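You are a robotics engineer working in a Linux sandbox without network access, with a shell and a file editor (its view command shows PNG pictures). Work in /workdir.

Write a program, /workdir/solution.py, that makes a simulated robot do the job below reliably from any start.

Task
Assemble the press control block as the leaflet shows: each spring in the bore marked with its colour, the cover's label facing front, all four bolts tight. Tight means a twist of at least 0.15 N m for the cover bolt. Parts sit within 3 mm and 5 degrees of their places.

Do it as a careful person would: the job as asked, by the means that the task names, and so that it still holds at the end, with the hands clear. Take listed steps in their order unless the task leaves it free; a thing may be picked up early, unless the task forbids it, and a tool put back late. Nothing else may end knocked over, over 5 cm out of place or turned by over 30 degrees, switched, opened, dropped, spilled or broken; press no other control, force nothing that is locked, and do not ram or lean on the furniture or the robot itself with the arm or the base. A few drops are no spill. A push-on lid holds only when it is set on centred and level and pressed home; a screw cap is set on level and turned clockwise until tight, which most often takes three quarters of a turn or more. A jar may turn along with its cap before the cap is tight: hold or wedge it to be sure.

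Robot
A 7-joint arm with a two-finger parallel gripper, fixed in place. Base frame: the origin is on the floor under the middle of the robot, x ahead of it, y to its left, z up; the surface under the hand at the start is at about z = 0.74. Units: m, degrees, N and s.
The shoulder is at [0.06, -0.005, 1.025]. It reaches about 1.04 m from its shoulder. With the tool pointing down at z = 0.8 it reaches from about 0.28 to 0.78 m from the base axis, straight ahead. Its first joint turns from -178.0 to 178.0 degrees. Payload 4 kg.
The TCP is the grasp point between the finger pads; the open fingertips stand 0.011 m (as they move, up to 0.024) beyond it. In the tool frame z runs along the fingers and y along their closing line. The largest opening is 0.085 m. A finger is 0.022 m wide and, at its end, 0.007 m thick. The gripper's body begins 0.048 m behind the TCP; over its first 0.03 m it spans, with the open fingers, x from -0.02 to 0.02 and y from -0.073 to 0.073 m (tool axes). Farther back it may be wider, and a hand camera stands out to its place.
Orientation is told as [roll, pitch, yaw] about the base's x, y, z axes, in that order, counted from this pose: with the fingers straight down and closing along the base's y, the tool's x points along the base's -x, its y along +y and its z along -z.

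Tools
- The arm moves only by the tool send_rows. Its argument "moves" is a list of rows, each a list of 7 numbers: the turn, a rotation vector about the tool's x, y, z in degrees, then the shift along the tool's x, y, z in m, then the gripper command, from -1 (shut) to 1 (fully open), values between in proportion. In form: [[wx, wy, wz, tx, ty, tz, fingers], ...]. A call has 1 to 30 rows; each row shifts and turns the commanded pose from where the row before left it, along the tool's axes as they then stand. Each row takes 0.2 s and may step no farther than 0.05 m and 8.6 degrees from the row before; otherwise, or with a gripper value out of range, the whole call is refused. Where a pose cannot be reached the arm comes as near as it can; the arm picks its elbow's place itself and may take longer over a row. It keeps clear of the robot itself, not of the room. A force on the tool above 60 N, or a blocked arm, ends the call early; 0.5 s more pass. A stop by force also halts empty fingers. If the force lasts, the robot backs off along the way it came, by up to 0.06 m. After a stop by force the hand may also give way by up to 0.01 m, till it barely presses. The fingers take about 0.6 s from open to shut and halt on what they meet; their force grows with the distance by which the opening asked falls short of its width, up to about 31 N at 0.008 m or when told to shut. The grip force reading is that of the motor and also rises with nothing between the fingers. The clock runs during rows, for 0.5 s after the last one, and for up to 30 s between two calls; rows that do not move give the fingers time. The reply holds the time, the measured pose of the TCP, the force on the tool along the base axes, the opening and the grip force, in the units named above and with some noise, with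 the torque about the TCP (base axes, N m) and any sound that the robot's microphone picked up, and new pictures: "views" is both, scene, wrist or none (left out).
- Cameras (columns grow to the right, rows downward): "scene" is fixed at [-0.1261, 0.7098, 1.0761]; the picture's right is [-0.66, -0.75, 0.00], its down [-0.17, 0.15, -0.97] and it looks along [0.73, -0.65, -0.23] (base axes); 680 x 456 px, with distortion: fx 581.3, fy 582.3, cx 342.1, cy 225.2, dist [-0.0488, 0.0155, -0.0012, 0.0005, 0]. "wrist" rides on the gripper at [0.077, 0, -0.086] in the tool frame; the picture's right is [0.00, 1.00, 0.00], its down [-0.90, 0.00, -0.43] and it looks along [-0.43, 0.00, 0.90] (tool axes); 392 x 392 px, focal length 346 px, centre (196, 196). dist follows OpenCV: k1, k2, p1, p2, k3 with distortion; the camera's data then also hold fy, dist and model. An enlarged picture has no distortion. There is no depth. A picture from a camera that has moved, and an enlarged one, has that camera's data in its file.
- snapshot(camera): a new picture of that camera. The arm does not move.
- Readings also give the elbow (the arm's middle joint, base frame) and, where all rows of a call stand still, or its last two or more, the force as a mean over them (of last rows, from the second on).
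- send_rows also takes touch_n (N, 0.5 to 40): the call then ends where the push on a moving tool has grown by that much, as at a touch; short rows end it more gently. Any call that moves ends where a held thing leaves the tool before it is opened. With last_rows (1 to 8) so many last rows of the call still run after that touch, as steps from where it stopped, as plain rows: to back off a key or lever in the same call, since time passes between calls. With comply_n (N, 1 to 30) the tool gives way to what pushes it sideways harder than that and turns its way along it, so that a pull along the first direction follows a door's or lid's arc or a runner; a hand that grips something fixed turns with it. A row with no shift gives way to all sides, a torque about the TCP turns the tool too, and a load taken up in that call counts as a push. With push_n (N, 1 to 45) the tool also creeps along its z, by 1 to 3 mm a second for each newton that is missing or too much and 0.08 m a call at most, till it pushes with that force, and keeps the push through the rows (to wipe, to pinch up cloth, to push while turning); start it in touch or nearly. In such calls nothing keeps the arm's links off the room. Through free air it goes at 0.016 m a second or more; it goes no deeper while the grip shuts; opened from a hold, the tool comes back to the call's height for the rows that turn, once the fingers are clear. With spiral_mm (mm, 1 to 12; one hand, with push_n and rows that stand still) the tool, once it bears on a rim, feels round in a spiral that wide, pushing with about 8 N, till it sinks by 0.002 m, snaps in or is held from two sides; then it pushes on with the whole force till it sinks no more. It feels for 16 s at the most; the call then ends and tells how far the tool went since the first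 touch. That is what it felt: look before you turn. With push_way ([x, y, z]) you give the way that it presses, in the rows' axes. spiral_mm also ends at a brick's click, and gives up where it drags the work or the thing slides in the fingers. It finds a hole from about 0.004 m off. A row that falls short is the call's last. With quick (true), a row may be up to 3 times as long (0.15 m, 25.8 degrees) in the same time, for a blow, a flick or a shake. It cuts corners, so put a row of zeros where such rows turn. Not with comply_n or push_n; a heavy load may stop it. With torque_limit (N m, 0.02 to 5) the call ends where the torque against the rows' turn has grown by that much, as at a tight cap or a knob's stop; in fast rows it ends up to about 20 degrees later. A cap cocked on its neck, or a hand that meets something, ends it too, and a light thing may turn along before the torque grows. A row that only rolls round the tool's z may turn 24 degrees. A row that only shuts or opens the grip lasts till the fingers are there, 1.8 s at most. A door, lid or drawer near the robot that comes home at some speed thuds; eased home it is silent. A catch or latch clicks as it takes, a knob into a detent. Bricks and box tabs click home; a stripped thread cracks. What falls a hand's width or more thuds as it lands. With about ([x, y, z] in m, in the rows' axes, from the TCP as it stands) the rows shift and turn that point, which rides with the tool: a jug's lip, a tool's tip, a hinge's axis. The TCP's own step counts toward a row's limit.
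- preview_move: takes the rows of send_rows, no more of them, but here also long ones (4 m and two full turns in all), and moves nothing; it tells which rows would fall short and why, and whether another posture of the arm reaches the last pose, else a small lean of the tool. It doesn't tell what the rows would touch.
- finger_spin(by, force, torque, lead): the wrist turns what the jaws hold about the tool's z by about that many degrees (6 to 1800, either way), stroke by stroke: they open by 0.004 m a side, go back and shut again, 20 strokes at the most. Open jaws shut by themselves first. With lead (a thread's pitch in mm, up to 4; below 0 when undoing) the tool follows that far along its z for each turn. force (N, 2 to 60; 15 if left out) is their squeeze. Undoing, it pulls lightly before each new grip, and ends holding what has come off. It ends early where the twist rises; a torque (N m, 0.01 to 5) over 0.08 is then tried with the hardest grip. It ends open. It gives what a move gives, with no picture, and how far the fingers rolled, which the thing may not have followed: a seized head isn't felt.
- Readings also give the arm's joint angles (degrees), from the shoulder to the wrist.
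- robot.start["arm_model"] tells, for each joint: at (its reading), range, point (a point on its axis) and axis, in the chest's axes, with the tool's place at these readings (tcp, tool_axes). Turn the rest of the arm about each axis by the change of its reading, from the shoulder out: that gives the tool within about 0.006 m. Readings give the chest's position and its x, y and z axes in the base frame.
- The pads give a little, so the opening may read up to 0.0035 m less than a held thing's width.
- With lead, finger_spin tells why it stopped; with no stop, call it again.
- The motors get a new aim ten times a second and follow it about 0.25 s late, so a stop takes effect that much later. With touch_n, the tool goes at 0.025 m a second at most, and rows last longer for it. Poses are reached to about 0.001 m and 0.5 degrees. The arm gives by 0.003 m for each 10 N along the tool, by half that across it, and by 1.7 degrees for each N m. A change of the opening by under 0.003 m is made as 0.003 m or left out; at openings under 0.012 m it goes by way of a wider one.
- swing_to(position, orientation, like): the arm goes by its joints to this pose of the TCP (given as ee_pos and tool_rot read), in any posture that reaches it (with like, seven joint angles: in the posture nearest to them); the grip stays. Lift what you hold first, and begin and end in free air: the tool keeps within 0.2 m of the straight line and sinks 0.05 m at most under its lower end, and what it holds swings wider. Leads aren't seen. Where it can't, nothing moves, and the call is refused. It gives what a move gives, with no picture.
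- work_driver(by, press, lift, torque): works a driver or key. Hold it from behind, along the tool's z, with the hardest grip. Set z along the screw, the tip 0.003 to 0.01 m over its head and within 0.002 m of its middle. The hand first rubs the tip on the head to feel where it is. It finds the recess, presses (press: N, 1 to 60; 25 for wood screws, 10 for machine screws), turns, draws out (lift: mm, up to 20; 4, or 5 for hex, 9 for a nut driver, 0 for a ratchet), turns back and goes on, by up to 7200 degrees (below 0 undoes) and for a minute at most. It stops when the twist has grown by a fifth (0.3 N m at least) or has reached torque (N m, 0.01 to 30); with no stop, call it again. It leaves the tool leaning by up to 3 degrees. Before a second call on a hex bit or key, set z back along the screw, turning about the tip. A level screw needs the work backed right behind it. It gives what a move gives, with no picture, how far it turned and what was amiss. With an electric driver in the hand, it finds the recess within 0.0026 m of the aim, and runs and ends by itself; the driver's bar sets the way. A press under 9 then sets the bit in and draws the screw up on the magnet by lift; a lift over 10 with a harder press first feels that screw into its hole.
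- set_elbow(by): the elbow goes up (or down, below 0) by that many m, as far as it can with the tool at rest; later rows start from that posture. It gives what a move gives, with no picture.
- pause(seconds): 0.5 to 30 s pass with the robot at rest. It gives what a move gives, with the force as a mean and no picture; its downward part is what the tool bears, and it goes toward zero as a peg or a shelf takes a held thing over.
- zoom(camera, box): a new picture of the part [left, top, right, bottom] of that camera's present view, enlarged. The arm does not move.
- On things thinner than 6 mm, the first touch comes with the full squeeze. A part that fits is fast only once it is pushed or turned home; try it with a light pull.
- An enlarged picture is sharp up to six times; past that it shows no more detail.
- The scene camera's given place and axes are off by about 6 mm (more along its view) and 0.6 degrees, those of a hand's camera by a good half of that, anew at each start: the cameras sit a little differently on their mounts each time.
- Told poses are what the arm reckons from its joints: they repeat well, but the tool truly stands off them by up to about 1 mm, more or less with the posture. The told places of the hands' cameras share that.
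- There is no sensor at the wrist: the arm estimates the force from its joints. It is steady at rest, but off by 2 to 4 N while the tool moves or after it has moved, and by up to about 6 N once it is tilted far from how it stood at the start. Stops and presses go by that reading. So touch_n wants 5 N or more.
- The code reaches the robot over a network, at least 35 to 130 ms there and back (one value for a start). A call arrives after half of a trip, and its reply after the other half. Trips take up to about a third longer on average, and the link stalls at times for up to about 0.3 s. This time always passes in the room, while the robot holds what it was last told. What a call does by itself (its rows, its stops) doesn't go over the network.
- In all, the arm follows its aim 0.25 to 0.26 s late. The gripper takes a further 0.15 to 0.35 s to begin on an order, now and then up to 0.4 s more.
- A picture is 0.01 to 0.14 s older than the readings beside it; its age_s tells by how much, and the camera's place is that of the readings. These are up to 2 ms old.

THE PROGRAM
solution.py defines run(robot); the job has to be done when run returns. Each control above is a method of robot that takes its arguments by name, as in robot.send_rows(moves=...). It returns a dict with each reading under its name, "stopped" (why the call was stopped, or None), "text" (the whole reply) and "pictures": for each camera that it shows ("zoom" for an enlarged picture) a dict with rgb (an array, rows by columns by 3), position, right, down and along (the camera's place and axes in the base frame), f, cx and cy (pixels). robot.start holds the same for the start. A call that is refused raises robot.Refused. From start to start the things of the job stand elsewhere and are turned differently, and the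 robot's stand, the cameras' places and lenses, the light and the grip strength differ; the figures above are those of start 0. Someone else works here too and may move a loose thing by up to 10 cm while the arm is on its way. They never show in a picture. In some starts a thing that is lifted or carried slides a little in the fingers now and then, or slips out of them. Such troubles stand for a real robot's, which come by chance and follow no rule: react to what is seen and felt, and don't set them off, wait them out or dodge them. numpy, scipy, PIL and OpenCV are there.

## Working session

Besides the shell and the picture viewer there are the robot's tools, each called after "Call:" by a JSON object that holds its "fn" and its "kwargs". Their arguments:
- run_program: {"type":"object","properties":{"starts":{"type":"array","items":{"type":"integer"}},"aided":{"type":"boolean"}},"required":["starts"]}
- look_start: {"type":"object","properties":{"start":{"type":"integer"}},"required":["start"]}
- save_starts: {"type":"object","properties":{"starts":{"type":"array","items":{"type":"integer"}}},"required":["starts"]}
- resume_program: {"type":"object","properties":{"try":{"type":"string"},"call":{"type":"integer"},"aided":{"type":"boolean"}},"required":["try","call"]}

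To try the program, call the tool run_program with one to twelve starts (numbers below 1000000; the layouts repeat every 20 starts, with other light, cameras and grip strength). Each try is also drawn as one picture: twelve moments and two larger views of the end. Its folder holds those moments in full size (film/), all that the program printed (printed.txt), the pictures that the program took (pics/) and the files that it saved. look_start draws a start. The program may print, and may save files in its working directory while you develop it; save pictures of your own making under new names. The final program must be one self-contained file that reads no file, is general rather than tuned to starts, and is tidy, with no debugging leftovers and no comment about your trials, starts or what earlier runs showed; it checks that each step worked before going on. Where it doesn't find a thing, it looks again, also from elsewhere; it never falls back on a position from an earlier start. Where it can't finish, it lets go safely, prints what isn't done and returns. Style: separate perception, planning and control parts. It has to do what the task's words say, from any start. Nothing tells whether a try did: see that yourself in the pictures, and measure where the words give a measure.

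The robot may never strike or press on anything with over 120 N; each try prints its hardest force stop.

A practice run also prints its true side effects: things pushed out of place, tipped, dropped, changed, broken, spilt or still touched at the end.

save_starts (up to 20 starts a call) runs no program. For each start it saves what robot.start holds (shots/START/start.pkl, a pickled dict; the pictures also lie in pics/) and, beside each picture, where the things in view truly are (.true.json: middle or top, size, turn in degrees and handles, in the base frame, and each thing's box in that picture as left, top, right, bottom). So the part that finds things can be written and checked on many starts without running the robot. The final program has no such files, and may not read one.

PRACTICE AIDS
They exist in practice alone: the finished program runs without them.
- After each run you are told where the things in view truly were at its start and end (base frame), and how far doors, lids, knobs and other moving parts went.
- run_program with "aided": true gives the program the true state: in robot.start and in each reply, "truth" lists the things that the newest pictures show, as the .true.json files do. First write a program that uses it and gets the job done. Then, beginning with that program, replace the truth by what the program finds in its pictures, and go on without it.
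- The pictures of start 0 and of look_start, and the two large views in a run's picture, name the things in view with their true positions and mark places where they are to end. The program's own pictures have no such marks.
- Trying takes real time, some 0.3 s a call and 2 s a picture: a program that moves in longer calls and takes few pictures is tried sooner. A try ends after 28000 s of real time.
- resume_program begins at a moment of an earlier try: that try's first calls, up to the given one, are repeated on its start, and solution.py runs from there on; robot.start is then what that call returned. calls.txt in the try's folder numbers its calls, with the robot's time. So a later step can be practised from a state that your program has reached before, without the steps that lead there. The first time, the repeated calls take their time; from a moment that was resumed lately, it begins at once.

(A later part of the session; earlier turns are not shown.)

```bash
cd /workdir; cat src/a_model.py src/b_view.py
```

```text
"""Assemble the press control block: cages, poppets, springs, orifice, dowels, cover and bolts.

The file has five sections: the parts' drawings, perception, planning, control and the job.
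Lengths are in metres and angles in degrees; positions are in the robot's base frame.
"""
from contextlib import suppress
from dataclasses import dataclass, field, fields, replace
from functools import cached_property, lru_cache, partial
from itertools import permutations, product

import cv2
import numpy as np
from scipy.optimize import least_squares
from scipy.spatial.transform import Rotation

# ======================================================================================
# The parts' drawings
# ======================================================================================

MM = 0.001
UP = np.array([0.0, 0.0, 1.0])
NOMINAL_TABLE = 0.74

# The block's frame lies in the middle of its top: x from its front to its back, y to the left.
BLOCK_SIZE = np.array([84, 200, 56]) * MM
BORE_PITCH = 56 * MM
BORE_RADIUS = 15.7 * MM
MARK_X = -34.5 * MM
MARK_RADIUS = 6.5 * MM
ORIFICE_HOLE = (16 * MM, -28 * MM)
DOWEL_HOLES = ((16 * MM, 28 * MM), (-16 * MM, -28 * MM))
BOLT_HOLES = tuple((x * MM, y * MM) for x, y in ((18, 82), (-18, -82), (-18, 82), (18, -82)))
COLOURS = ("green", "red", "blue")

# The cover's frame is laid like the block's, so its label faces along -x.
COVER_SIZE = np.array([56, 184, 32]) * MM
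COVER_HOLE_RADIUS = 4.5 * MM

RACK_SIZES = np.array([(37, 281, 18.5), (31, 297, 24.5)]) * MM
KEY_HEIGHT, KEY_STAND_SIZE = 84 * MM, np.array([37, 41, 34]) * MM
LEAFLET_WIDTH, LEAFLET_HEIGHT, LEAFLET_DEPTH, LEAFLET_TILT = 0.42, 0.27, 0.2, 26.0


@dataclass(frozen=True)
class Kind:
    """A round part. Its sizes are given in millimetres and kept in metres."""
    name: str
    look: str               # the paint or shade by which it is found
    radius: float
    length: float
    foot_radius: float
    grip_depth: float       # how far the fingers reach down from its top
    mouth: float            # where its hole begins, over the block's top
    seated: float           # where its top ends, over the block's top
    rings: tuple            # the edges on its top, as (radius, height)
    foot_rings: tuple = ()  # those on its foot, if its ends differ
    ribbed: tuple = ()      # from where to where under its top its flank is grooved
    raised: float = 0       # how far a rack lifts it off the table

    def __post_init__(self):
        def scaled(size):
            return tuple(map(scaled, size)) if isinstance(size, tuple) else size * MM

        for size in fields(self)[2:]:
            object.__setattr__(self, size.name, scaled(getattr(self, size.name)))

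    @property
    def ends_alike(self):
        return not self.foot_rings

    @property
    def lying_tilt(self):
        """Its angle from upright when it lies on a level top."""
        return 90 - np.degrees(np.arctan2(self.radius - self.foot_radius, self.length - self.grip_depth))

    def radius_at(self, depth):
        return np.where(depth < self.grip_depth, self.radius, self.foot_radius)


CAGE = Kind("cage", "grey", 15.5, 54, 15.5, grip_depth=16, mouth=0, seated=10,
            rings=((15, 0), (10.1, 0), (9.1, -1)), foot_rings=((14.1, 0), (6.1, 0)), ribbed=(44, 51))
POPPET = Kind("poppet", "grey", 9, 54, 9, grip_depth=16, mouth=10, seated=18,
              rings=((9, -0.5), (8.5, 0), (7.1, 0), (6.3, -0.8)), foot_rings=((9, -1.2), (7.85, 0)),
              ribbed=(8, 24))
SPRINGS = {colour: Kind(f"{colour} spring", colour, 6, 38, 6, grip_depth=13, mouth=18, seated=26,
                        rings=((5.7, -1), (3.6, -1)), raised=7) for colour in COLOURS}
ORIFICE = Kind("orifice", "brass", 6, 24, 6, grip_depth=9, mouth=0, seated=12,
               rings=((5, 0), (6, -1), (1.2, 0)))
DOWEL = Kind("dowel", "grey", 5, 30, 5, grip_depth=11, mouth=0, seated=14, rings=((4, 0), (5, -1)))
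BOLT = Kind("bolt", "dark", 6.5, 53, 4, grip_depth=8, mouth=32, seated=40,
            rings=((6.4, -0.6), (3.6, 0)), foot_rings=((3.2, 0), (6.4, -45)), raised=5)
BOLT_THREAD = 5 * MM
PARTS_LIST = {CAGE: 3, POPPET: 3, **dict.fromkeys(SPRINGS.values(), 1), ORIFICE: 1, DOWEL: 2, BOLT: 4}


def trace(*words, **values):
    pass


def unit(v):
    return v / np.linalg.norm(v, axis=-1, keepdims=True)


def wrap(angle):
    return (angle + 180.0) % 360.0 - 180.0


def turn_z(angle):
    c, s = np.cos(np.radians(angle)), np.sin(np.radians(angle))
    return np.array([[c, -s, 0.0], [s, c, 0.0], [0.0, 0.0, 1.0]])


def turn_y(angle):
    c, s = np.cos(np.radians(angle)), np.sin(np.radians(angle))
    return np.array([[c, 0.0, s], [0.0, 1.0, 0.0], [-s, 0.0, c]])


def bearing(v):
    return float(np.degrees(np.arctan2(v[1], v[0])))


def flat_distance(p, q):
    return float(np.hypot(p[0] - q[0], p[1] - q[1]))


def box_distance(u, v):
    """The signed distance from a right-angled corner, given those from its two faces."""
    return np.sqrt(np.maximum(u, 0) ** 2 + np.maximum(v, 0) ** 2) + np.minimum(np.maximum(u, v), 0)


@dataclass
class Frame:
    """A level frame: its origin and its turn about the vertical."""
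    origin: np.ndarray
    yaw: float

    def point(self, x, y, z=0.0):
        return self.origin + turn_z(self.yaw) @ (x, y, z)

    def local(self, points):
        return (points - self.origin) @ turn_z(self.yaw)


@dataclass
class Prism:
    """An upright box with rounded sides; its frame lies in the middle of its top."""
    frame: Frame
    half: tuple = (0.0, 0.0)
    radius: float = 0.0

    def beside(self, points):
        """How far the points are from its footprint; below zero inside."""
        local = np.abs(self.frame.local(points))
        return box_distance(local[..., 0] - self.half[0], local[..., 1] - self.half[1]) - self.radius

    def distance(self, points):
        return box_distance(self.beside(points), points[..., 2] - self.frame.origin[2])

    def corners(self, floor, margin=0.0):
        x, y = np.add(self.half, self.radius + margin)
        return np.array([self.frame.point(*corner) for corner in
                         product((-x, x), (-y, y), (floor - self.frame.origin[2], margin))])


@dataclass
class Leaflet:
    """The leaning leaflet; its frame lies in the middle of its foot, with x to its back."""
    frame: Frame

    def distance(self, points):
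        x, y, z = np.moveaxis(self.frame.local(points), -1, 0)
        tilt = np.radians(LEAFLET_TILT)
        return np.max([z * np.sin(tilt) - x * np.cos(tilt), np.abs(y) - LEAFLET_WIDTH / 2,
                       z - LEAFLET_HEIGHT, x - LEAFLET_DEPTH], axis=0) - 5 * MM

    @property
    def footprint(self):
        return Prism(replace(self.frame, origin=self.frame.point(LEAFLET_DEPTH, 0)),
                     (LEAFLET_DEPTH, LEAFLET_WIDTH / 2))

    def corners(self, floor, margin=0.0):
        half = LEAFLET_WIDTH / 2 + 0.012
        outline = ((-margin, floor - self.frame.origin[2]), (LEAFLET_DEPTH, 0),
                   (LEAFLET_HEIGHT * np.tan(np.radians(LEAFLET_TILT)), LEAFLET_HEIGHT + 0.01))
        return np.array([self.frame.point(x, y, z) for x, z in outline for y in (-half, half)])


@dataclass(eq=False)
class Part:
    """A round part: the middle of its top, and its axis from its foot to its top."""
    kind: Kind
    top: np.ndarray
    axis: np.ndarray = field(default_factory=UP.copy)

    @property
    def tilt(self):
        return float(np.degrees(np.arccos(np.clip(self.axis[2], -1, 1))))

    @property
    def middle(self):
        return self.top - self.axis * self.kind.length / 2

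    @property
    def lowest(self):
        kind = self.kind
        depths = np.array([0, kind.grip_depth - 1e-6, kind.length])
        return np.min(self.top[2] - depths * self.axis[2] - kind.radius_at(depths) * np.hypot(*self.axis[:2]))

    @property
    def solid(self):
        level, half = np.hypot(*self.axis[:2]), self.kind.length / 2
        rise = half * abs(self.axis[2]) + self.kind.radius * level
        return Prism(Frame(self.middle + UP * rise, bearing(self.axis)), (half * level, 0), self.kind.radius)

    @property
    def spheres(self):
        """Spheres that fill it, as rows of x, y, z and radius."""
        kind = self.kind
        depths = np.linspace(kind.radius, kind.length - kind.foot_radius, 4)
        return np.c_[self.top - np.outer(depths, self.axis), kind.radius_at(depths)]

    @property
    def skin(self):
        """Points all over its flank."""
        kind, depths = self.kind, np.linspace(0, self.kind.length, 28)[:, None, None]
        around = arc(1, count=16).points @ (turn_z(bearing(self.axis)) @ turn_y(self.tilt)).T
        return (self.top - depths * self.axis + kind.radius_at(depths) * around).reshape(-1, 3)

    def reversed(self):
        return Part(self.kind, self.top - self.axis * self.kind.length, -self.axis)

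    def resting(self, level):
        """The same part, raised or lowered until it touches that level."""
        return replace(self, top=self.top + UP * (level - self.lowest))


def among(part, parts):
    """Whether one of the parts is of the same kind and at the same place."""
    return any(other.kind is part.kind and flat_distance(other.middle, part.middle) < 4 * MM
               for other in parts)


@dataclass(frozen=True)
class Seat:
    """A place for a part: a hole in the block's frame, or the cover's hole over it."""
    kind: Kind
    hole: tuple
    name: str

    def top(self, block):
        """Where the part's top is once it has dropped in; a bolt then rests on its thread."""
        return block.point(*self.hole, self.kind.seated + BOLT_THREAD * (self.kind is BOLT))

    def hover(self, block):
        """Where the part's top is while the camera checks the hole and the grip."""
        return block.point(*self.hole, (0.066 if self.kind is BOLT else 0.036) + self.kind.length)


def cover_solid(frame):
    return Prism(frame, tuple(COVER_SIZE[:2] / 2))


def standing_box(frame, size, table):
    """A box of that size that stands on the table under the frame."""
    return Prism(Frame(np.r_[frame.origin[:2], table + size[2]], frame.yaw), tuple(size[:2] / 2))


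TOOL_DOWN = np.diag([-1.0, 1.0, -1.0])
CAMERA_PLACE = np.array([0.0768, 0.0, -0.086])
CAMERA_ALONG = unit(np.array([-0.4293, 0.0, 0.9031]))
CAMERA_AXES = np.array([(0, 1, 0), np.cross(CAMERA_ALONG, (0, 1, 0)), CAMERA_ALONG]).T
FULL_OPENING = 0.085


def fingertip(opening):
    """How far the fingertips stand beyond the TCP."""
    return float(np.interp(opening, [0, 0.02, 0.04, 0.06, 0.085],
                           [0.024, 0.0235, 0.0215, 0.018, 0.011]))


def finger_boxes(opening):
    """Boxes around the finger on the tool's +y side, as their lowest and highest corners."""
    pad, tip = opening / 2, fingertip(opening)
    return [((-0.011, pad, tip - 0.038), (0.011, pad + 0.0075, tip)),
            ((-0.008, pad + 0.0075, tip - 0.038), (0.008, pad + 0.0135, tip - 0.007)),
            ((-0.016, pad, tip - 0.056), (0.016, pad + 0.03, tip - 0.038))]


def finger_corners(opening, margin=1.5 * MM):
    """The corners of the boxes around both fingers and their knuckles, in the tool's frame."""
    knuckle = (-0.018, opening / 2, -0.06), (0.018, 0.075, fingertip(opening) - 0.05)
    return [np.array(list(product(*zip(np.subtract(low, margin), np.add(high, margin))))) * side
            for low, high in [*finger_boxes(opening), knuckle] for side in ((1, 1, 1), (1, -1, 1))]


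@dataclass
class Pose:
    """A tool pose with a level closing line. A positive lean lifts the camera over the TCP."""
    place: np.ndarray
    heading: float
    lean: float = 0.0

    @property
    def axes(self):
        return turn_z(self.heading) @ turn_y(self.lean) @ TOOL_DOWN

    def moved(self, by):
        return replace(self, place=self.place + by)

    def at_height(self, z):
        return replace(self, place=np.array([self.place[0], self.place[1], z]))

    def toward(self, other, share):
        return Pose(self.place + share * (other.place - self.place),
                    self.heading + share * (other.heading - self.heading),
                    self.lean + share * (other.lean - self.lean))


@dataclass
class Grip:
    """How a thing sits in the hand: the lean at which it is upright, and where its top then is
    from the TCP, in level axes turned by the tool's heading."""
    lean: float
    offset: np.ndarray

    def pose(self, top, heading):
        return Pose(top - turn_z(heading) @ self.offset, heading, self.lean)

    def top(self, pose):
        return pose.place + turn_z(pose.heading) @ turn_y(pose.lean - self.lean) @ self.offset


# ======================================================================================
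# Perception
# ======================================================================================

# Hues are told against the table's, as the logarithms of red and of blue over green.
GREY = np.array([0.24, 0.09])
PAINTS = {"green": (-0.72, -0.42), "red": (1.46, 0.0), "blue": (-0.26, 0.82), "brass": (0.6, -0.7)}


@dataclass
class Optics:
    """What is learnt about the hand camera: its mount's error and how it shows the table."""
    mount: np.ndarray = field(default_factory=lambda: np.zeros(6))
    table_rgb: np.ndarray = field(default_factory=lambda: np.array([130.0, 160.0, 134.0]))


def table_colour(view):
    """The table's colour in the view; None if it shows too little of the table."""
    red, green, blue = cv2.split(cv2.GaussianBlur(view.rgb, (0, 0), 2))
    table = (green > 1.06 * red) & (green > 1.04 * blue) & (green > 60)
    return np.median(view.rgb[table], axis=0) if table.mean() > 0.1 else None


class View:
    """A picture of the hand camera, with the error of the camera's mount taken out."""

    def __init__(self, picture, opening, optics):
        self.table_rgb = optics.table_rgb
        self.shades = {}
        self.rgb = picture["rgb"].astype(np.float32)
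        self.focal = float(picture["f"])
        self.centre = np.array([picture["cx"], picture["cy"]], float)
        self.opening = opening
        told = np.array([picture["right"], picture["down"], picture["along"]], float).T
        self.told_axes = Rotation.from_matrix(told).as_matrix()
        self.told_place = np.array(picture["position"], float)
        self.tool_axes = self.told_axes @ CAMERA_AXES.T
        self.tool_place = self.told_place - self.tool_axes @ CAMERA_PLACE
        self.set_mount(optics.mount)

    def set_mount(self, mount):
        self.place = self.told_place + self.told_axes @ mount[:3]
        self.axes = self.told_axes @ Rotation.from_rotvec(mount[3:]).as_matrix()

    def project(self, points):
        seen = (points - self.place) @ self.axes
        return self.centre - 0.5 + self.focal * seen[..., :2] / np.maximum(seen[..., 2:], 1e-3)

    def on_level(self, pixels, z):
        """Where the pixels' rays meet the level plane at height z."""
        slope = (np.asarray(pixels, float) + 0.5 - self.centre) / self.focal
        rays = slope @ self.axes[:, :2].T + self.axes[:, 2]
        return self.place + rays * ((z - self.place[2]) / np.minimum(rays[..., 2:], -1e-3))

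    def pixel_size(self, point):
        return float((point - self.place) @ self.axes[:, 2]) / self.focal

    def pick(self, image, pixels):
        """The image's values at the pixels; zero outside of it."""
        flat = pixels.reshape(-1, 2).astype(np.float32)
        count = len(flat)
        grid = np.resize(flat, (count // 1024 + 1, 1024, 2))
        values = cv2.remap(image, grid, None, cv2.INTER_LINEAR, borderValue=0)
        return values.reshape(-1, *image.shape[2:])[:count].reshape(
            *pixels.shape[:-1], *image.shape[2:])

    def sample(self, image, points):
        return self.pick(image, self.project(points))

    def blot(self, mask, corners):
        """Clear from the mask what a convex body with these corners covers."""
        if np.min((corners - self.place) @ self.axes[:, 2]) > 0.01:
            cv2.fillConvexPoly(mask, cv2.convexHull(self.project(corners).round().astype(np.int32)), 0)

    @cached_property
    def clear(self):
        """One where the fingers don't hide the room."""
        mask = np.ones(self.rgb.shape[:2], np.float32)
        for corners in finger_corners(self.opening):
            self.blot(mask, self.tool_place + corners @ self.tool_axes.T)
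        return mask

    @cached_property
    def gradients(self):
        smooth = cv2.GaussianBlur(np.sqrt(self.rgb + 8), (0, 0), 1.1)
        return [cv2.Sobel(smooth, cv2.CV_32F, *order, scale=1 / 8) for order in ((1, 0), (0, 1))]

    def edge_strength(self, pixels, normals):
        """How sharply the picture changes across the normals at the pixels."""
        along_x, along_y = (self.pick(image, pixels) for image in self.gradients)
        across = along_x * normals[..., :1] + along_y * normals[..., 1:]
        beside = along_x * normals[..., 1:] - along_y * normals[..., :1]
        return np.maximum(np.linalg.norm(across, axis=-1) - np.linalg.norm(beside, axis=-1), 0)

    @cached_property
    def relative(self):
        """Red, green and blue as shares of the table's."""
        return ((cv2.GaussianBlur(self.rgb, (0, 0), 0.6) + 6) / (self.table_rgb + 6)).astype(np.float32)

    @cached_property
    def hue(self):
        return np.log(self.relative[..., ::2] / self.relative[..., 1:2])

    def paint(self, colour):
        way = np.subtract(PAINTS[colour], (0, 0) if colour == "green" else GREY)
        seen = self.hue - (PAINTS[colour] - way)
        share = seen @ way / (way @ way)
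        aside = np.abs(seen @ (way[1], -way[0])) / (way @ way)
        return 2.5 * (share - np.maximum(aside - 0.15, 0) - 0.25)

    def shade(self, look):
        """From zero to one: how much each pixel shows of a paint, grey, white, dark or the table."""
        if look not in self.shades:
            if look in PAINTS:
                amount = self.paint(look)
            elif look == "grey":
                amount = 1.5 * self.hue[..., 0] / GREY[0] - 0.25
            elif look == "white":
                amount = np.minimum(self.shade("grey"), 4 * (self.relative[..., 0] - 0.9))
            elif look == "dark":
                amount = np.minimum(2 * self.shade("grey"), 2.5 * (0.85 - self.relative.max(axis=-1)))
            else:
                amount = np.linalg.norm(self.hue - (-0.02, 0), axis=-1) < 0.14
            self.shades[look] = np.clip(amount, 0, 1).astype(np.float32)
        return self.shades[look]


# ---- Fitting outlines to edges ----

FAINT_EDGE = 0.12


@dataclass
class Outline:
    """Points on a thing's edges and the edges' directions there."""
    points: np.ndarray
    tangents: np.ndarray

    def __add__(self, other):
        return Outline(np.vstack([self.points, other.points]),
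                       np.vstack([self.tangents, other.tangents]))

    def placed(self, origin, axes=np.eye(3)):
        return Outline(origin + self.points @ axes.T, self.tangents @ axes.T)

    def only(self, keep):
        return Outline(self.points[keep], self.tangents[keep])

    def seen_in(self, view):
        """The points' pixels and the edges' normals in the picture."""
        pixels = view.project(self.points)
        ahead = unit(view.project(self.points + 0.1 * MM * self.tangents) - pixels + 1e-9)
        return pixels, ahead[:, ::-1] * (1, -1)


def arc(radius, centre=(0, 0, 0), middle=0.0, span=360.0, count=40):
    """A level arc around the bearing `middle`."""
    count = max(4, round(count * span / 360))
    angles = np.radians(middle + span * ((np.arange(count) + 0.5) / count - 0.5))
    cos, sin, zero = np.cos(angles), np.sin(angles), np.zeros(count)
    return Outline(np.asarray(centre) + radius * np.c_[cos, sin, zero], np.c_[-sin, cos, zero])


def line(start, end, count):
    points = np.linspace(start, end, count + 2)[1:-1]
    return Outline(points, np.tile(unit(np.subtract(end, start)), (count, 1)))


def joined(outlines):
    outlines = list(outlines)
    return sum(outlines[1:], outlines[0])


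def edge_score(strength):
    return np.mean(strength / (strength + 2 * FAINT_EDGE), axis=-1)


def shift_scores(view, outline, shifts):
    """How well the outline lies on the picture's edges after each of the shifts."""
    _, normals = outline.seen_in(view)
    return np.concatenate(
        [edge_score(view.edge_strength(view.project(outline.points + some[:, None]), normals))
         for some in np.array_split(shifts, len(shifts) // 1000 + 1)])


def level_shifts(reach, step):
    ticks = np.arange(-reach, reach + step / 2, step)
    x, y = np.meshgrid(ticks, ticks)
    return np.c_[x.ravel(), y.ravel(), np.zeros(x.size)][np.hypot(x, y).ravel() <= reach]


def nearest_edges(view, outline, reach):
    """For each point: its pixel, its normal, the way to the nearest edge and that edge's weight."""
    pixels, normals = outline.seen_in(view)
    offsets = np.arange(-reach - 0.5, reach + 0.6, 0.5)
    strength = view.edge_strength(pixels[:, None] + offsets[:, None] * normals[:, None],
                                  normals[:, None])
    before, middle, after = strength[:, :-2], strength[:, 1:-1], strength[:, 2:]
    peaks = np.where((middle >= before) & (middle > after), middle, 0)
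    peaks = peaks / (peaks + FAINT_EDGE)
    rows = np.arange(len(pixels))
    best = np.argmax(peaks * np.exp(-0.5 * (offsets[1:-1] / reach) ** 2), axis=1)
    a, b, c = before[rows, best], middle[rows, best], after[rows, best]
    fine = np.clip(0.25 * (a - c) / np.minimum(a - 2 * b + c, -1e-6), -0.25, 0.25)
    return pixels, normals, offsets[1:-1][best] + fine, peaks[rows, best]


def share_on_edges(view, outline):
    _, _, offset, weight = nearest_edges(view, outline, 2.5)
    return np.mean((np.abs(offset) < 1.3) & (weight > 0.5))


def fit_outline(views, outline_of, guess, spread):
    """Adjust the parameters of `outline_of` to the edges in the views.

    `spread` tells how far each parameter may be off. Returns the parameters and the share of
    the outline that lies on edges.
    """
    guess, spread = np.asarray(guess, float), np.asarray(spread, float)
    values = guess
    for reach in (4.0, 2.5, 1.5):
        found = [nearest_edges(view, outline_of(values), reach) for view in views]

        def misfit(scaled):
            points = outline_of(guess + scaled * spread).points
            gaps = [weight * (np.sum((view.project(points) - pixels) * normals, axis=1) - offset)
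                    for view, (pixels, normals, offset, weight) in zip(views, found)]
            return np.concatenate(gaps + [0.5 * scaled])

        fit = least_squares(misfit, (values - guess) / spread, loss="cauchy", f_scale=0.25 * reach)
        values = guess + fit.x * spread
    return values, float(np.mean([share_on_edges(view, outline_of(values)) for view in views]))


def locate(view, outline, near, reach):
    """Find an outline that lies level within `reach` of `near`: its place and how well it fits."""
    step = max(1.5 * view.pixel_size(near), reach / 45)
    shifts = level_shifts(reach, step)
    rough = near + shifts[np.argmax(shift_scores(view, outline.placed(near), shifts))]
    shift, share = fit_outline([view], lambda xy: outline.placed(rough + (*xy, 0)),
                               (0, 0), (MM, MM))
    return rough + (*shift, 0), share
```

```bash
cd /workdir; cat src/i_job.py
```

```text
# ======================================================================================
# The job
# ======================================================================================

TOUCH = 8.0
TIGHTENING_TORQUE, FINAL_TORQUE = 0.22, 0.28
NUDGES = np.array([(0, 0, 0), (0, 0, 0), (1.3, 0, 0), (-1.3, 0, 0), (0, 1, 0), (0, -1, 0)]) * MM
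ATTEMPTS = 7


class Job:
    """Leads the arm through the leaflet's steps, and checks each of them."""

    def __init__(self, robot):
        self.arm = Arm(robot)
        self.bench = None
        self.held = None
        self.stale = False

    # ---- Moving about ----

    def spheres(self):
        hand = hand_spheres(round(self.arm.opening, 3))
        return np.vstack([hand, self.held.held_spheres]) if self.held else hand

    def travel(self, goal):
        *way, _ = plan_route(self.bench, self.arm.pose, goal, self.spheres())
        if way:
            self.arm.move(*way)
            self.arm.raise_elbow()
        self.arm.move(goal, rest=1)
        self.arm.settle(goal, tolerance=4 * MM)

    def view_from(self, pose):
        self.travel(pose)
        return self.arm.look()

    def rise(self):
        """Go up, over the leaflet's height."""
        self.arm.move(*climb(self.arm.pose, NOMINAL_TABLE + 0.2, 0.62))
        self.arm.move(*climb(self.arm.pose, NOMINAL_TABLE + 0.36, 0.55))
        self.arm.untwist()
        self.arm.raise_elbow()

    # ---- Handling ----

    def lower(self, pose, touch=TOUCH):
        """From straight over the pose, feel down to it; tells how far over it the tool stopped."""
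        self.arm.settle(pose.at_height(self.arm.place[2]))
        if self.arm.move(pose, touch_n=touch):
            return self.arm.place[2] - pose.place[2]
        return 0.0

    def take(self, grasp):
        """Come down on the thing with the fingers on either side of it, and grip it."""
        short = self.lower(grasp.pose)
        if short > 2.5 * MM:
            raise Trouble("the fingers met something on their way down")
        self.arm.settle(grasp.pose.moved(UP * (short + MM) * (short != 0)), tolerance=0.5 * MM)
        if not self.arm.grasp(grasp.width, grasp.play):
            self.arm.open_to(grasp.width + 2 * grasp.gap)
            raise Trouble("the fingers did not close on it")
        self.held = grasp
        trace("took", width=self.arm.opening * 1000, short=short / MM)

    def let_go(self):
        held, self.held = self.held, None
        self.arm.open_to(held.width + 2 * RELEASE_GAP)

    def set_down(self, pose):
        """Put what the hand holds down at the pose, and lift the hand clear of it."""
        self.travel(pose.moved(UP * 0.03))
        short = self.lower(pose)
        trace("set down", short=short / MM)
        self.let_go()
        self.arm.move(self.arm.pose.moved(UP * 0.04))

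    # ---- Finding things ----

    def search_block(self):
        self.rise()
        for pose in search_poses():
            self.arm.move(*sweep(self.arm.pose, pose), rest=1)
            view = self.arm.look()
            colour = table_colour(view)
            if colour is not None:
                self.arm.optics.table_rgb = view.table_rgb = colour
                if block := find_block(view, NOMINAL_TABLE + BLOCK_SIZE[2]):
                    return block
        raise Trouble("the block is not to be seen")

    def find_block_again(self):
        """Look round the block's last place, and take on the place where it is now."""
        bench, block = self.bench, self.bench.block
        spots = [(0, 0), (-0.1, 0.1), (-0.1, -0.1), (0, 0.18), (0, -0.18), (0.1, 0)]
        poses = [overview(block.point(x + MARK_X, y), 0.36) for x, y in spots]
        for pose in with_room(bench, poses, self.spheres()):
            view = self.view_from(pose)
            found = block_under_cover(view, block) if bench.covered else find_block(view, block.origin[2])
            if found and found.bore_y == block.bore_y:
                trace("block", moved=(found.origin - block.origin) / MM, yaw=found.yaw - block.yaw)
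                bench.block = replace(found, yaw=block.yaw + wrap(found.yaw - block.yaw))
                return True
        return False

    def sight_block(self, view):
        """Correct the block's place by its marks in the view; tells whether they were there."""
        block = self.bench.block
        marks = sight_marks(view, block, reach=3.5 * MM)
        if marks:
            shift = np.mean([place - block.mark(colour) for colour, place in marks.items()], axis=0)
            trace("marks", n=len(marks), shift=shift / MM)
            block.origin = block.origin + shift
        return bool(marks)

    def survey_views(self):
        views = []
        for pose in survey_poses(self.bench.block):
            self.arm.move(*sweep(self.arm.pose, pose), rest=1)
            views.append(self.arm.look())
        self.arm.untwist()
        return views

    def explore(self):
        """Find the block, learn the camera's mount from it and take stock of the table."""
        self.bench = Bench(self.search_block())
        views = self.survey_views()
        self.bench.leaflet = find_leaflet(Chart(views, self.bench.block))
        poses = with_room(self.bench, calibration_poses(self.bench.block), self.spheres())
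        result = calibrate([self.view_from(pose) for pose in poses], self.bench.block)
        if len(poses) < 4 or not result:
            raise Trouble("the sightings of the block disagree")
        self.arm.optics.mount, self.bench.block = result
        for view in views:
            view.set_mount(self.arm.optics.mount)
        self.bench = survey_bench(Chart(views, self.bench.block), self.bench)
        self.stale = False
        trace("stock", [(p.kind.name, np.round(p.top[:2], 3).tolist()) for p in self.bench.parts])

    def survey_again(self):
        """Take stock anew. Parts that are no longer where they were are searched for."""
        self.rise()
        self.arm.open_to(FULL_OPENING)
        self.find_block_again()
        self.rise()
        chart, before = Chart(self.survey_views(), self.bench.block), self.bench.parts
        self.bench = bench = survey_bench(chart, self.bench)
        seen = bench.parts
        bench.parts = [part for part in before if part.tilt == 0 and among(part, seen)]
        trace("stock", len(bench.parts), [(p.kind.name, np.round(p.top[:2], 3).tolist()) for p in seen if not among(p, bench.parts)])
        for kind in bench.missing():
            leads = [part.top for part in seen + before if part.kind is kind and not among(part, bench.parts)]
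            for lead in leads + find_leads(chart, bench, kind):
                if kind in bench.missing():
                    self.retrieve(kind, lead)
        self.stale = False

    def examine(self, kind, near):
        """Look at the place from several sides; gives the part of this kind that is there, if any."""
        views = []
        self.arm.fingers = self.arm.finger_command(FULL_OPENING)
        for pose in close_views(self.bench, near):
            self.travel(pose)
            views.append(self.arm.look_closely(near, 0.03 + kind.length / 2))
        part = identify(views, self.bench, kind, near) if len(views) > 1 else None
        trace("EXAM", kind.name, views=len(views), near=near * 1000, **(dict(mid=part.middle * 1000, tilt=part.tilt, az=bearing(part.axis)) if part else {}))
        return None if not part or among(part, self.bench.parts) else part

    def retrieve(self, kind, near):
        """If a stray part is near that place, stand it where it can be taken, and list it."""
        for _ in range(4):
            part = self.examine(kind, near)
            if not part:
                return
            ready = part.tilt == 0 and any(grasps_of(self.bench, part))
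            plan = None if ready else plan_righting(self.bench, part)
            if not plan:
                return self.bench.parts.append(part)
            grasp, release = plan
            trace("righting", lean=grasp.pose.lean, roll=roll_of(grasp.pose), width=grasp.width / MM, down=release.lean, to=release.place * 1000)
            self.arm.fingers = self.arm.finger_command(grasp.width + 2 * grasp.gap)
            self.travel(grasp.pose.moved(UP * (part.solid.frame.origin[2] - part.lowest + 0.012)))
            self.take(grasp)
            self.set_down(release)
            near = carried(part, grasp.pose, release).middle

    # ---- The round parts ----

    def find_part(self, part, pose):
        """Pin the part down from the pose, or else from straight above."""
        self.travel(pose)
        top = locate_part(self.arm.look_closely(part.top, part.kind.radius + 0.012), part, 9 * MM)
        if top is None:
            for above in with_room(self.bench, [overview(part.top, 0.24)], self.spheres()):
                self.travel(above)
                top = locate_part(self.arm.look_closely(part.top, 0.035), part, 0.014)
        if top is None:
            self.bench.parts.remove(part)
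            raise Trouble(f"the {part.kind.name} is not where it was")
        part.top = top

    def fetch(self, seat):
        kind, bench = seat.kind, self.bench
        width = 2 * kind.radius
        plan = plan_transfer(bench, seat, [part for part in bench.parts if part.kind is kind and part.tilt == 0])
        if not plan:
            raise Trouble(f"no {kind.name} is seen where the fingers have room")
        part, heading, grip = plan
        self.arm.fingers = self.arm.finger_command(width + 2 * FINGER_GAP)
        self.find_part(part, look_pose(bench, part, heading, grip))
        _, heading, grip = plan_transfer(bench, seat, [part]) or plan
        trace("plan", seat.name, lean=grip.lean, roll=heading - natural_heading(part.top), top=part.top * 1000)
        self.travel(look_pose(bench, part, heading, grip))
        bench.parts.remove(part)
        self.take(Grasp(grip.pose(part.top, heading), width, part.spheres, grip=grip))

    def aim(self, seat):
        """Bring the held part over its hole; gives the heading and how far over the seat it is let go."""
        kind, held = seat.kind, self.held
        for _ in range(3):
            block = self.bench.block
            placing = plan_placing(self.bench, seat, held.grip)
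            if not placing:
                raise Trouble("the fingers have no room at its seat")
            heading, drop, _ = placing
            self.travel(held.grip.pose(seat.hover(block), heading))
            mouth = block.point(*seat.hole, kind.mouth)
            if kind is BOLT:
                seen = locate_hole(self.arm.look_closely(mouth, 0.012), mouth)
                if seen is not None:
                    block.origin = block.origin + seen - mouth
                    return heading, drop
            else:
                mark = min(map(block.mark, COLOURS), key=lambda mark: flat_distance(mark, mouth)
                           + (not in_sight(self.arm.pose, held.width, mark, MARK_RADIUS)))
                view = self.arm.look_closely([mouth, mark], 0.012)
                trace("HAND", kind.name, top=held.grip.top(self.arm.pose) * 1000, heading=heading)
                if self.sight_block(view):
                    return heading, drop
            if not self.find_block_again():
                break
        raise Trouble("its hole is not to be seen")

    def insert(self, seat):
        """Feel the held part into its hole and let it go there."""
        kind, grip = seat.kind, self.held.grip
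        for nudge in NUDGES:
            heading, drop = self.aim(seat)
            block = self.bench.block
            top = seat.top(block) + turn_z(heading) @ nudge
            entering = block.origin[2] + kind.mouth + kind.length
            self.arm.move(grip.pose(np.r_[top[:2], entering + 0.011], heading), rest=1)
            short = self.lower(grip.pose(top + UP * drop, heading))
            entry = entering - grip.top(self.arm.pose)[2]
            trace("insert", short=short / MM, entry=entry / MM, drop=drop / MM, force=self.arm.reply["ft_force"])
            if entry > LEAST_ENTRY - 1.5 * MM:
                return self.let_go()
            self.arm.move(self.arm.pose.moved(UP * 0.015))
        raise Trouble("it does not go into its hole")

    def look_at_seat(self, seat, top):
        """From over the seat: how far the top of its part is from that place; None if unseen."""
        pose = self.arm.pose
        self.travel(top_grip(FULL_OPENING / 2, -0.05, max(pose.lean, 0)).pose(top, pose.heading))
        offset = seated_offset(self.arm.look_closely(top, seat.kind.radius + 0.014), seat.kind, top)
        trace("SEAT", seat.kind.name, top=top * 1000)
        return offset

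    def is_seated(self, seat):
        offset = self.look_at_seat(seat, seat.top(self.bench.block))
        return offset is not None and offset[2] < 2.5 * MM

    def press_home(self, seat):
        """Press with the shut fingertips on a part that stands proud of its seat."""
        pose = top_grip(0, 0, 0).pose(seat.top(self.bench.block) + UP * 0.5 * MM, self.arm.pose.heading)
        self.travel(pose.moved(UP * (seat.kind.mouth + seat.kind.length - seat.kind.seated + 0.01)))
        self.arm.open_to(0)
        self.lower(pose, touch=1.5 * TOUCH)
        self.arm.move(self.arm.pose.moved(UP * 0.02))
        self.arm.open_to(FULL_OPENING / 2)

    def fit_part(self, seat):
        self.fetch(seat)
        try:
            self.insert(seat)
        except Dropped:
            self.held = None
            if flat_distance(self.arm.place, seat.top(self.bench.block)) > 0.03 or not self.is_seated(seat):
                raise
        if not self.is_seated(seat):
            self.press_home(seat)
            if not self.is_seated(seat):
                raise Trouble("it does not sit in its place")
        self.bench.filled.append(seat)

    # ---- The cover ----

    def read_label(self):
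        """Turn the cover's frame so that the label is seen on its front."""
        cover, seen = self.bench.cover, []
        self.arm.fingers = self.arm.finger_command(FULL_OPENING)
        for pose in side_views(self.bench, cover):
            direction = bearing(pose.axes @ CAMERA_ALONG)
            if any(abs(wrap(direction - other)) < 50 for other in seen):
                continue
            seen.append(direction)
            view = self.view_from(pose)
            cover = locate_cover(view, cover, 8 * MM)
            if not cover:
                raise Trouble("the cover is not where it was")
            evidence = label_evidence([view], cover)
            trace("label", evidence=evidence)
            if abs(evidence) > 0.15:
                self.bench.cover = replace(cover, yaw=wrap(cover.yaw + 180 * (evidence < 0)))
                return
        raise Trouble("the cover's label is not to be seen")

    def fetch_cover(self):
        """Take the cover; gives the tool's heading from the cover's yaw."""
        if not self.bench.cover:
            raise Trouble("the cover is not to be seen")
        self.read_label()
        plan = plan_cover(self.bench)
        if not plan:
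            raise Trouble("the fingers have no room at the cover")
        grip, turn, gap = plan
        cover = self.bench.cover
        self.arm.fingers = self.arm.finger_command(COVER_SIZE[0] + 2 * gap)
        view = self.view_from(unwound(grip.pose(cover.origin + UP * 0.06, cover.yaw + turn)))
        cover = locate_cover(view, cover, 6 * MM)
        if not cover:
            raise Trouble("the cover is not where it was")
        cover.origin[2] = self.bench.block.table + COVER_SIZE[2]
        pose = unwound(grip.pose(cover.origin, cover.yaw + turn))
        self.arm.move(pose.moved(UP * 0.035))
        self.bench.cover = None
        self.take(Grasp(pose, COVER_SIZE[0], cover_spheres(cover), gap, grip))
        return turn

    def fit_cover(self):
        turn = self.fetch_cover()
        bench, planned = self.bench, self.held.grip
        beside = unwound(planned.pose(bench.cover_seat.point(0.021, 0, 0.036), bench.block.yaw + turn))
        view = self.view_from(beside)
        trace("HAND", "cover", top=planned.top(self.arm.pose) * 1000, heading=beside.heading)
        grip = measure_cover_grip(view, self.arm.pose, planned)
        if not grip or abs(grip.lean - planned.lean) > 6:
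            raise Trouble("it has shifted in the fingers")
        if not self.sight_block(view):
            raise Trouble("the block is not where it was")
        for nudge in NUDGES[1:]:
            pose = grip.pose(bench.cover_seat.origin + turn_z(beside.heading) @ nudge - UP * MM, beside.heading)
            self.arm.move(pose.moved(UP * 0.036), rest=1)
            short = self.lower(pose, touch=1.5 * TOUCH)
            trace("cover on", short=short / MM, force=self.arm.reply["ft_force"])
            if short < 4 * MM:
                break
            self.arm.move(pose.moved(UP * 0.036))
        else:
            raise Trouble("it does not go on")
        self.let_go()
        self.arm.move(self.arm.pose.moved(UP * 0.06), rest=1)
        cover = locate_cover(self.arm.look(), bench.cover_seat, 4 * MM)
        if not cover or np.linalg.norm(cover.origin - bench.cover_seat.origin) > 2.8 * MM:
            raise Trouble("it does not sit in its place")
        bench.covered = True

    # ---- The bolts ----

    def tighten(self, seat):
        """Spin the bolt down between the fingertips until it resists, then give it a firmer twist."""
        width, head = 2 * BOLT.radius, self.bench.block.point(*seat.hole, BOLT.seated)
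        self.arm.fingers = self.arm.finger_command(width + 2 * FINGER_GAP)
        grip = top_grip(width, BOLT.grip_depth - 2 * MM, 0)
        self.travel(grip.pose(head + UP * 0.035, natural_heading(head)))
        offset = self.look_at_seat(seat, head)
        if offset is None:
            raise Trouble("the bolt is not where it was")
        head[:2] += offset[:2]
        self.arm.move(grip.pose(head + UP * 0.016, self.arm.pose.heading))
        for _ in range(4):
            if self.lower(grip.pose(head, self.arm.pose.heading)) > MM:
                raise Trouble("the fingers met something on their way down")
            if self.arm.spin(800, TIGHTENING_TORQUE):
                break
        else:
            raise Trouble("it does not come tight")
        self.arm.settle(grip.pose(head, self.arm.pose.heading), tolerance=0.5 * MM)
        self.arm.spin(60, FINAL_TORQUE)
        self.arm.move(self.arm.pose.moved(UP * 0.02))
        offset = self.look_at_seat(seat, head)
        if offset is None or offset[2] > 2.5 * MM:
            raise Trouble("its head is not down on the cover")

    # ---- The whole ----

    def attempt(self, name, step, *arguments):
        """Do the step; after a trouble, put the load back, look at the bench anew and try again."""
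        for _ in range(ATTEMPTS):
            try:
                if self.held:
                    self.set_down(self.held.pose)
                if self.stale and step != self.explore:
                    self.survey_again()
                step(*arguments)
                return True
            except Trouble as trouble:
                print(f"{name}: {trouble}")
                self.stale = True
                if isinstance(trouble, Dropped):
                    self.held = None
        return False

    def withdraw(self):
        """Let go of what is still held, as low as can be, and take the hand clear."""
        with suppress(Trouble):
            if self.held:
                self.set_down(self.held.pose)
        with suppress(Trouble):
            if self.held:
                self.arm.move(self.arm.pose.at_height(self.bench.block.table), touch_n=TOUCH)
                self.let_go()
        with suppress(Trouble):
            self.rise()

    def steps(self):
        return ([(seat.name, self.fit_part, seat) for seat in assembly_seats(self.bench.block)]
                + [("cover", self.fit_cover)]
                + [(seat.name, self.fit_part, seat) for seat in bolt_seats()]
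                + [(f"tightening {seat.name}", self.tighten, seat) for seat in bolt_seats()])

    def run(self):
        if not self.attempt("survey", self.explore):
            self.withdraw()
            return print("Not done: the block was not found, so nothing is assembled.")
        steps = self.steps()
        while steps and self.attempt(*steps[0]):
            steps.pop(0)
        self.withdraw()
        print("Not done: " + ", ".join(step[0] for step in steps) if steps else "The block is assembled.")


def run(robot):
    Job(robot).run()
```

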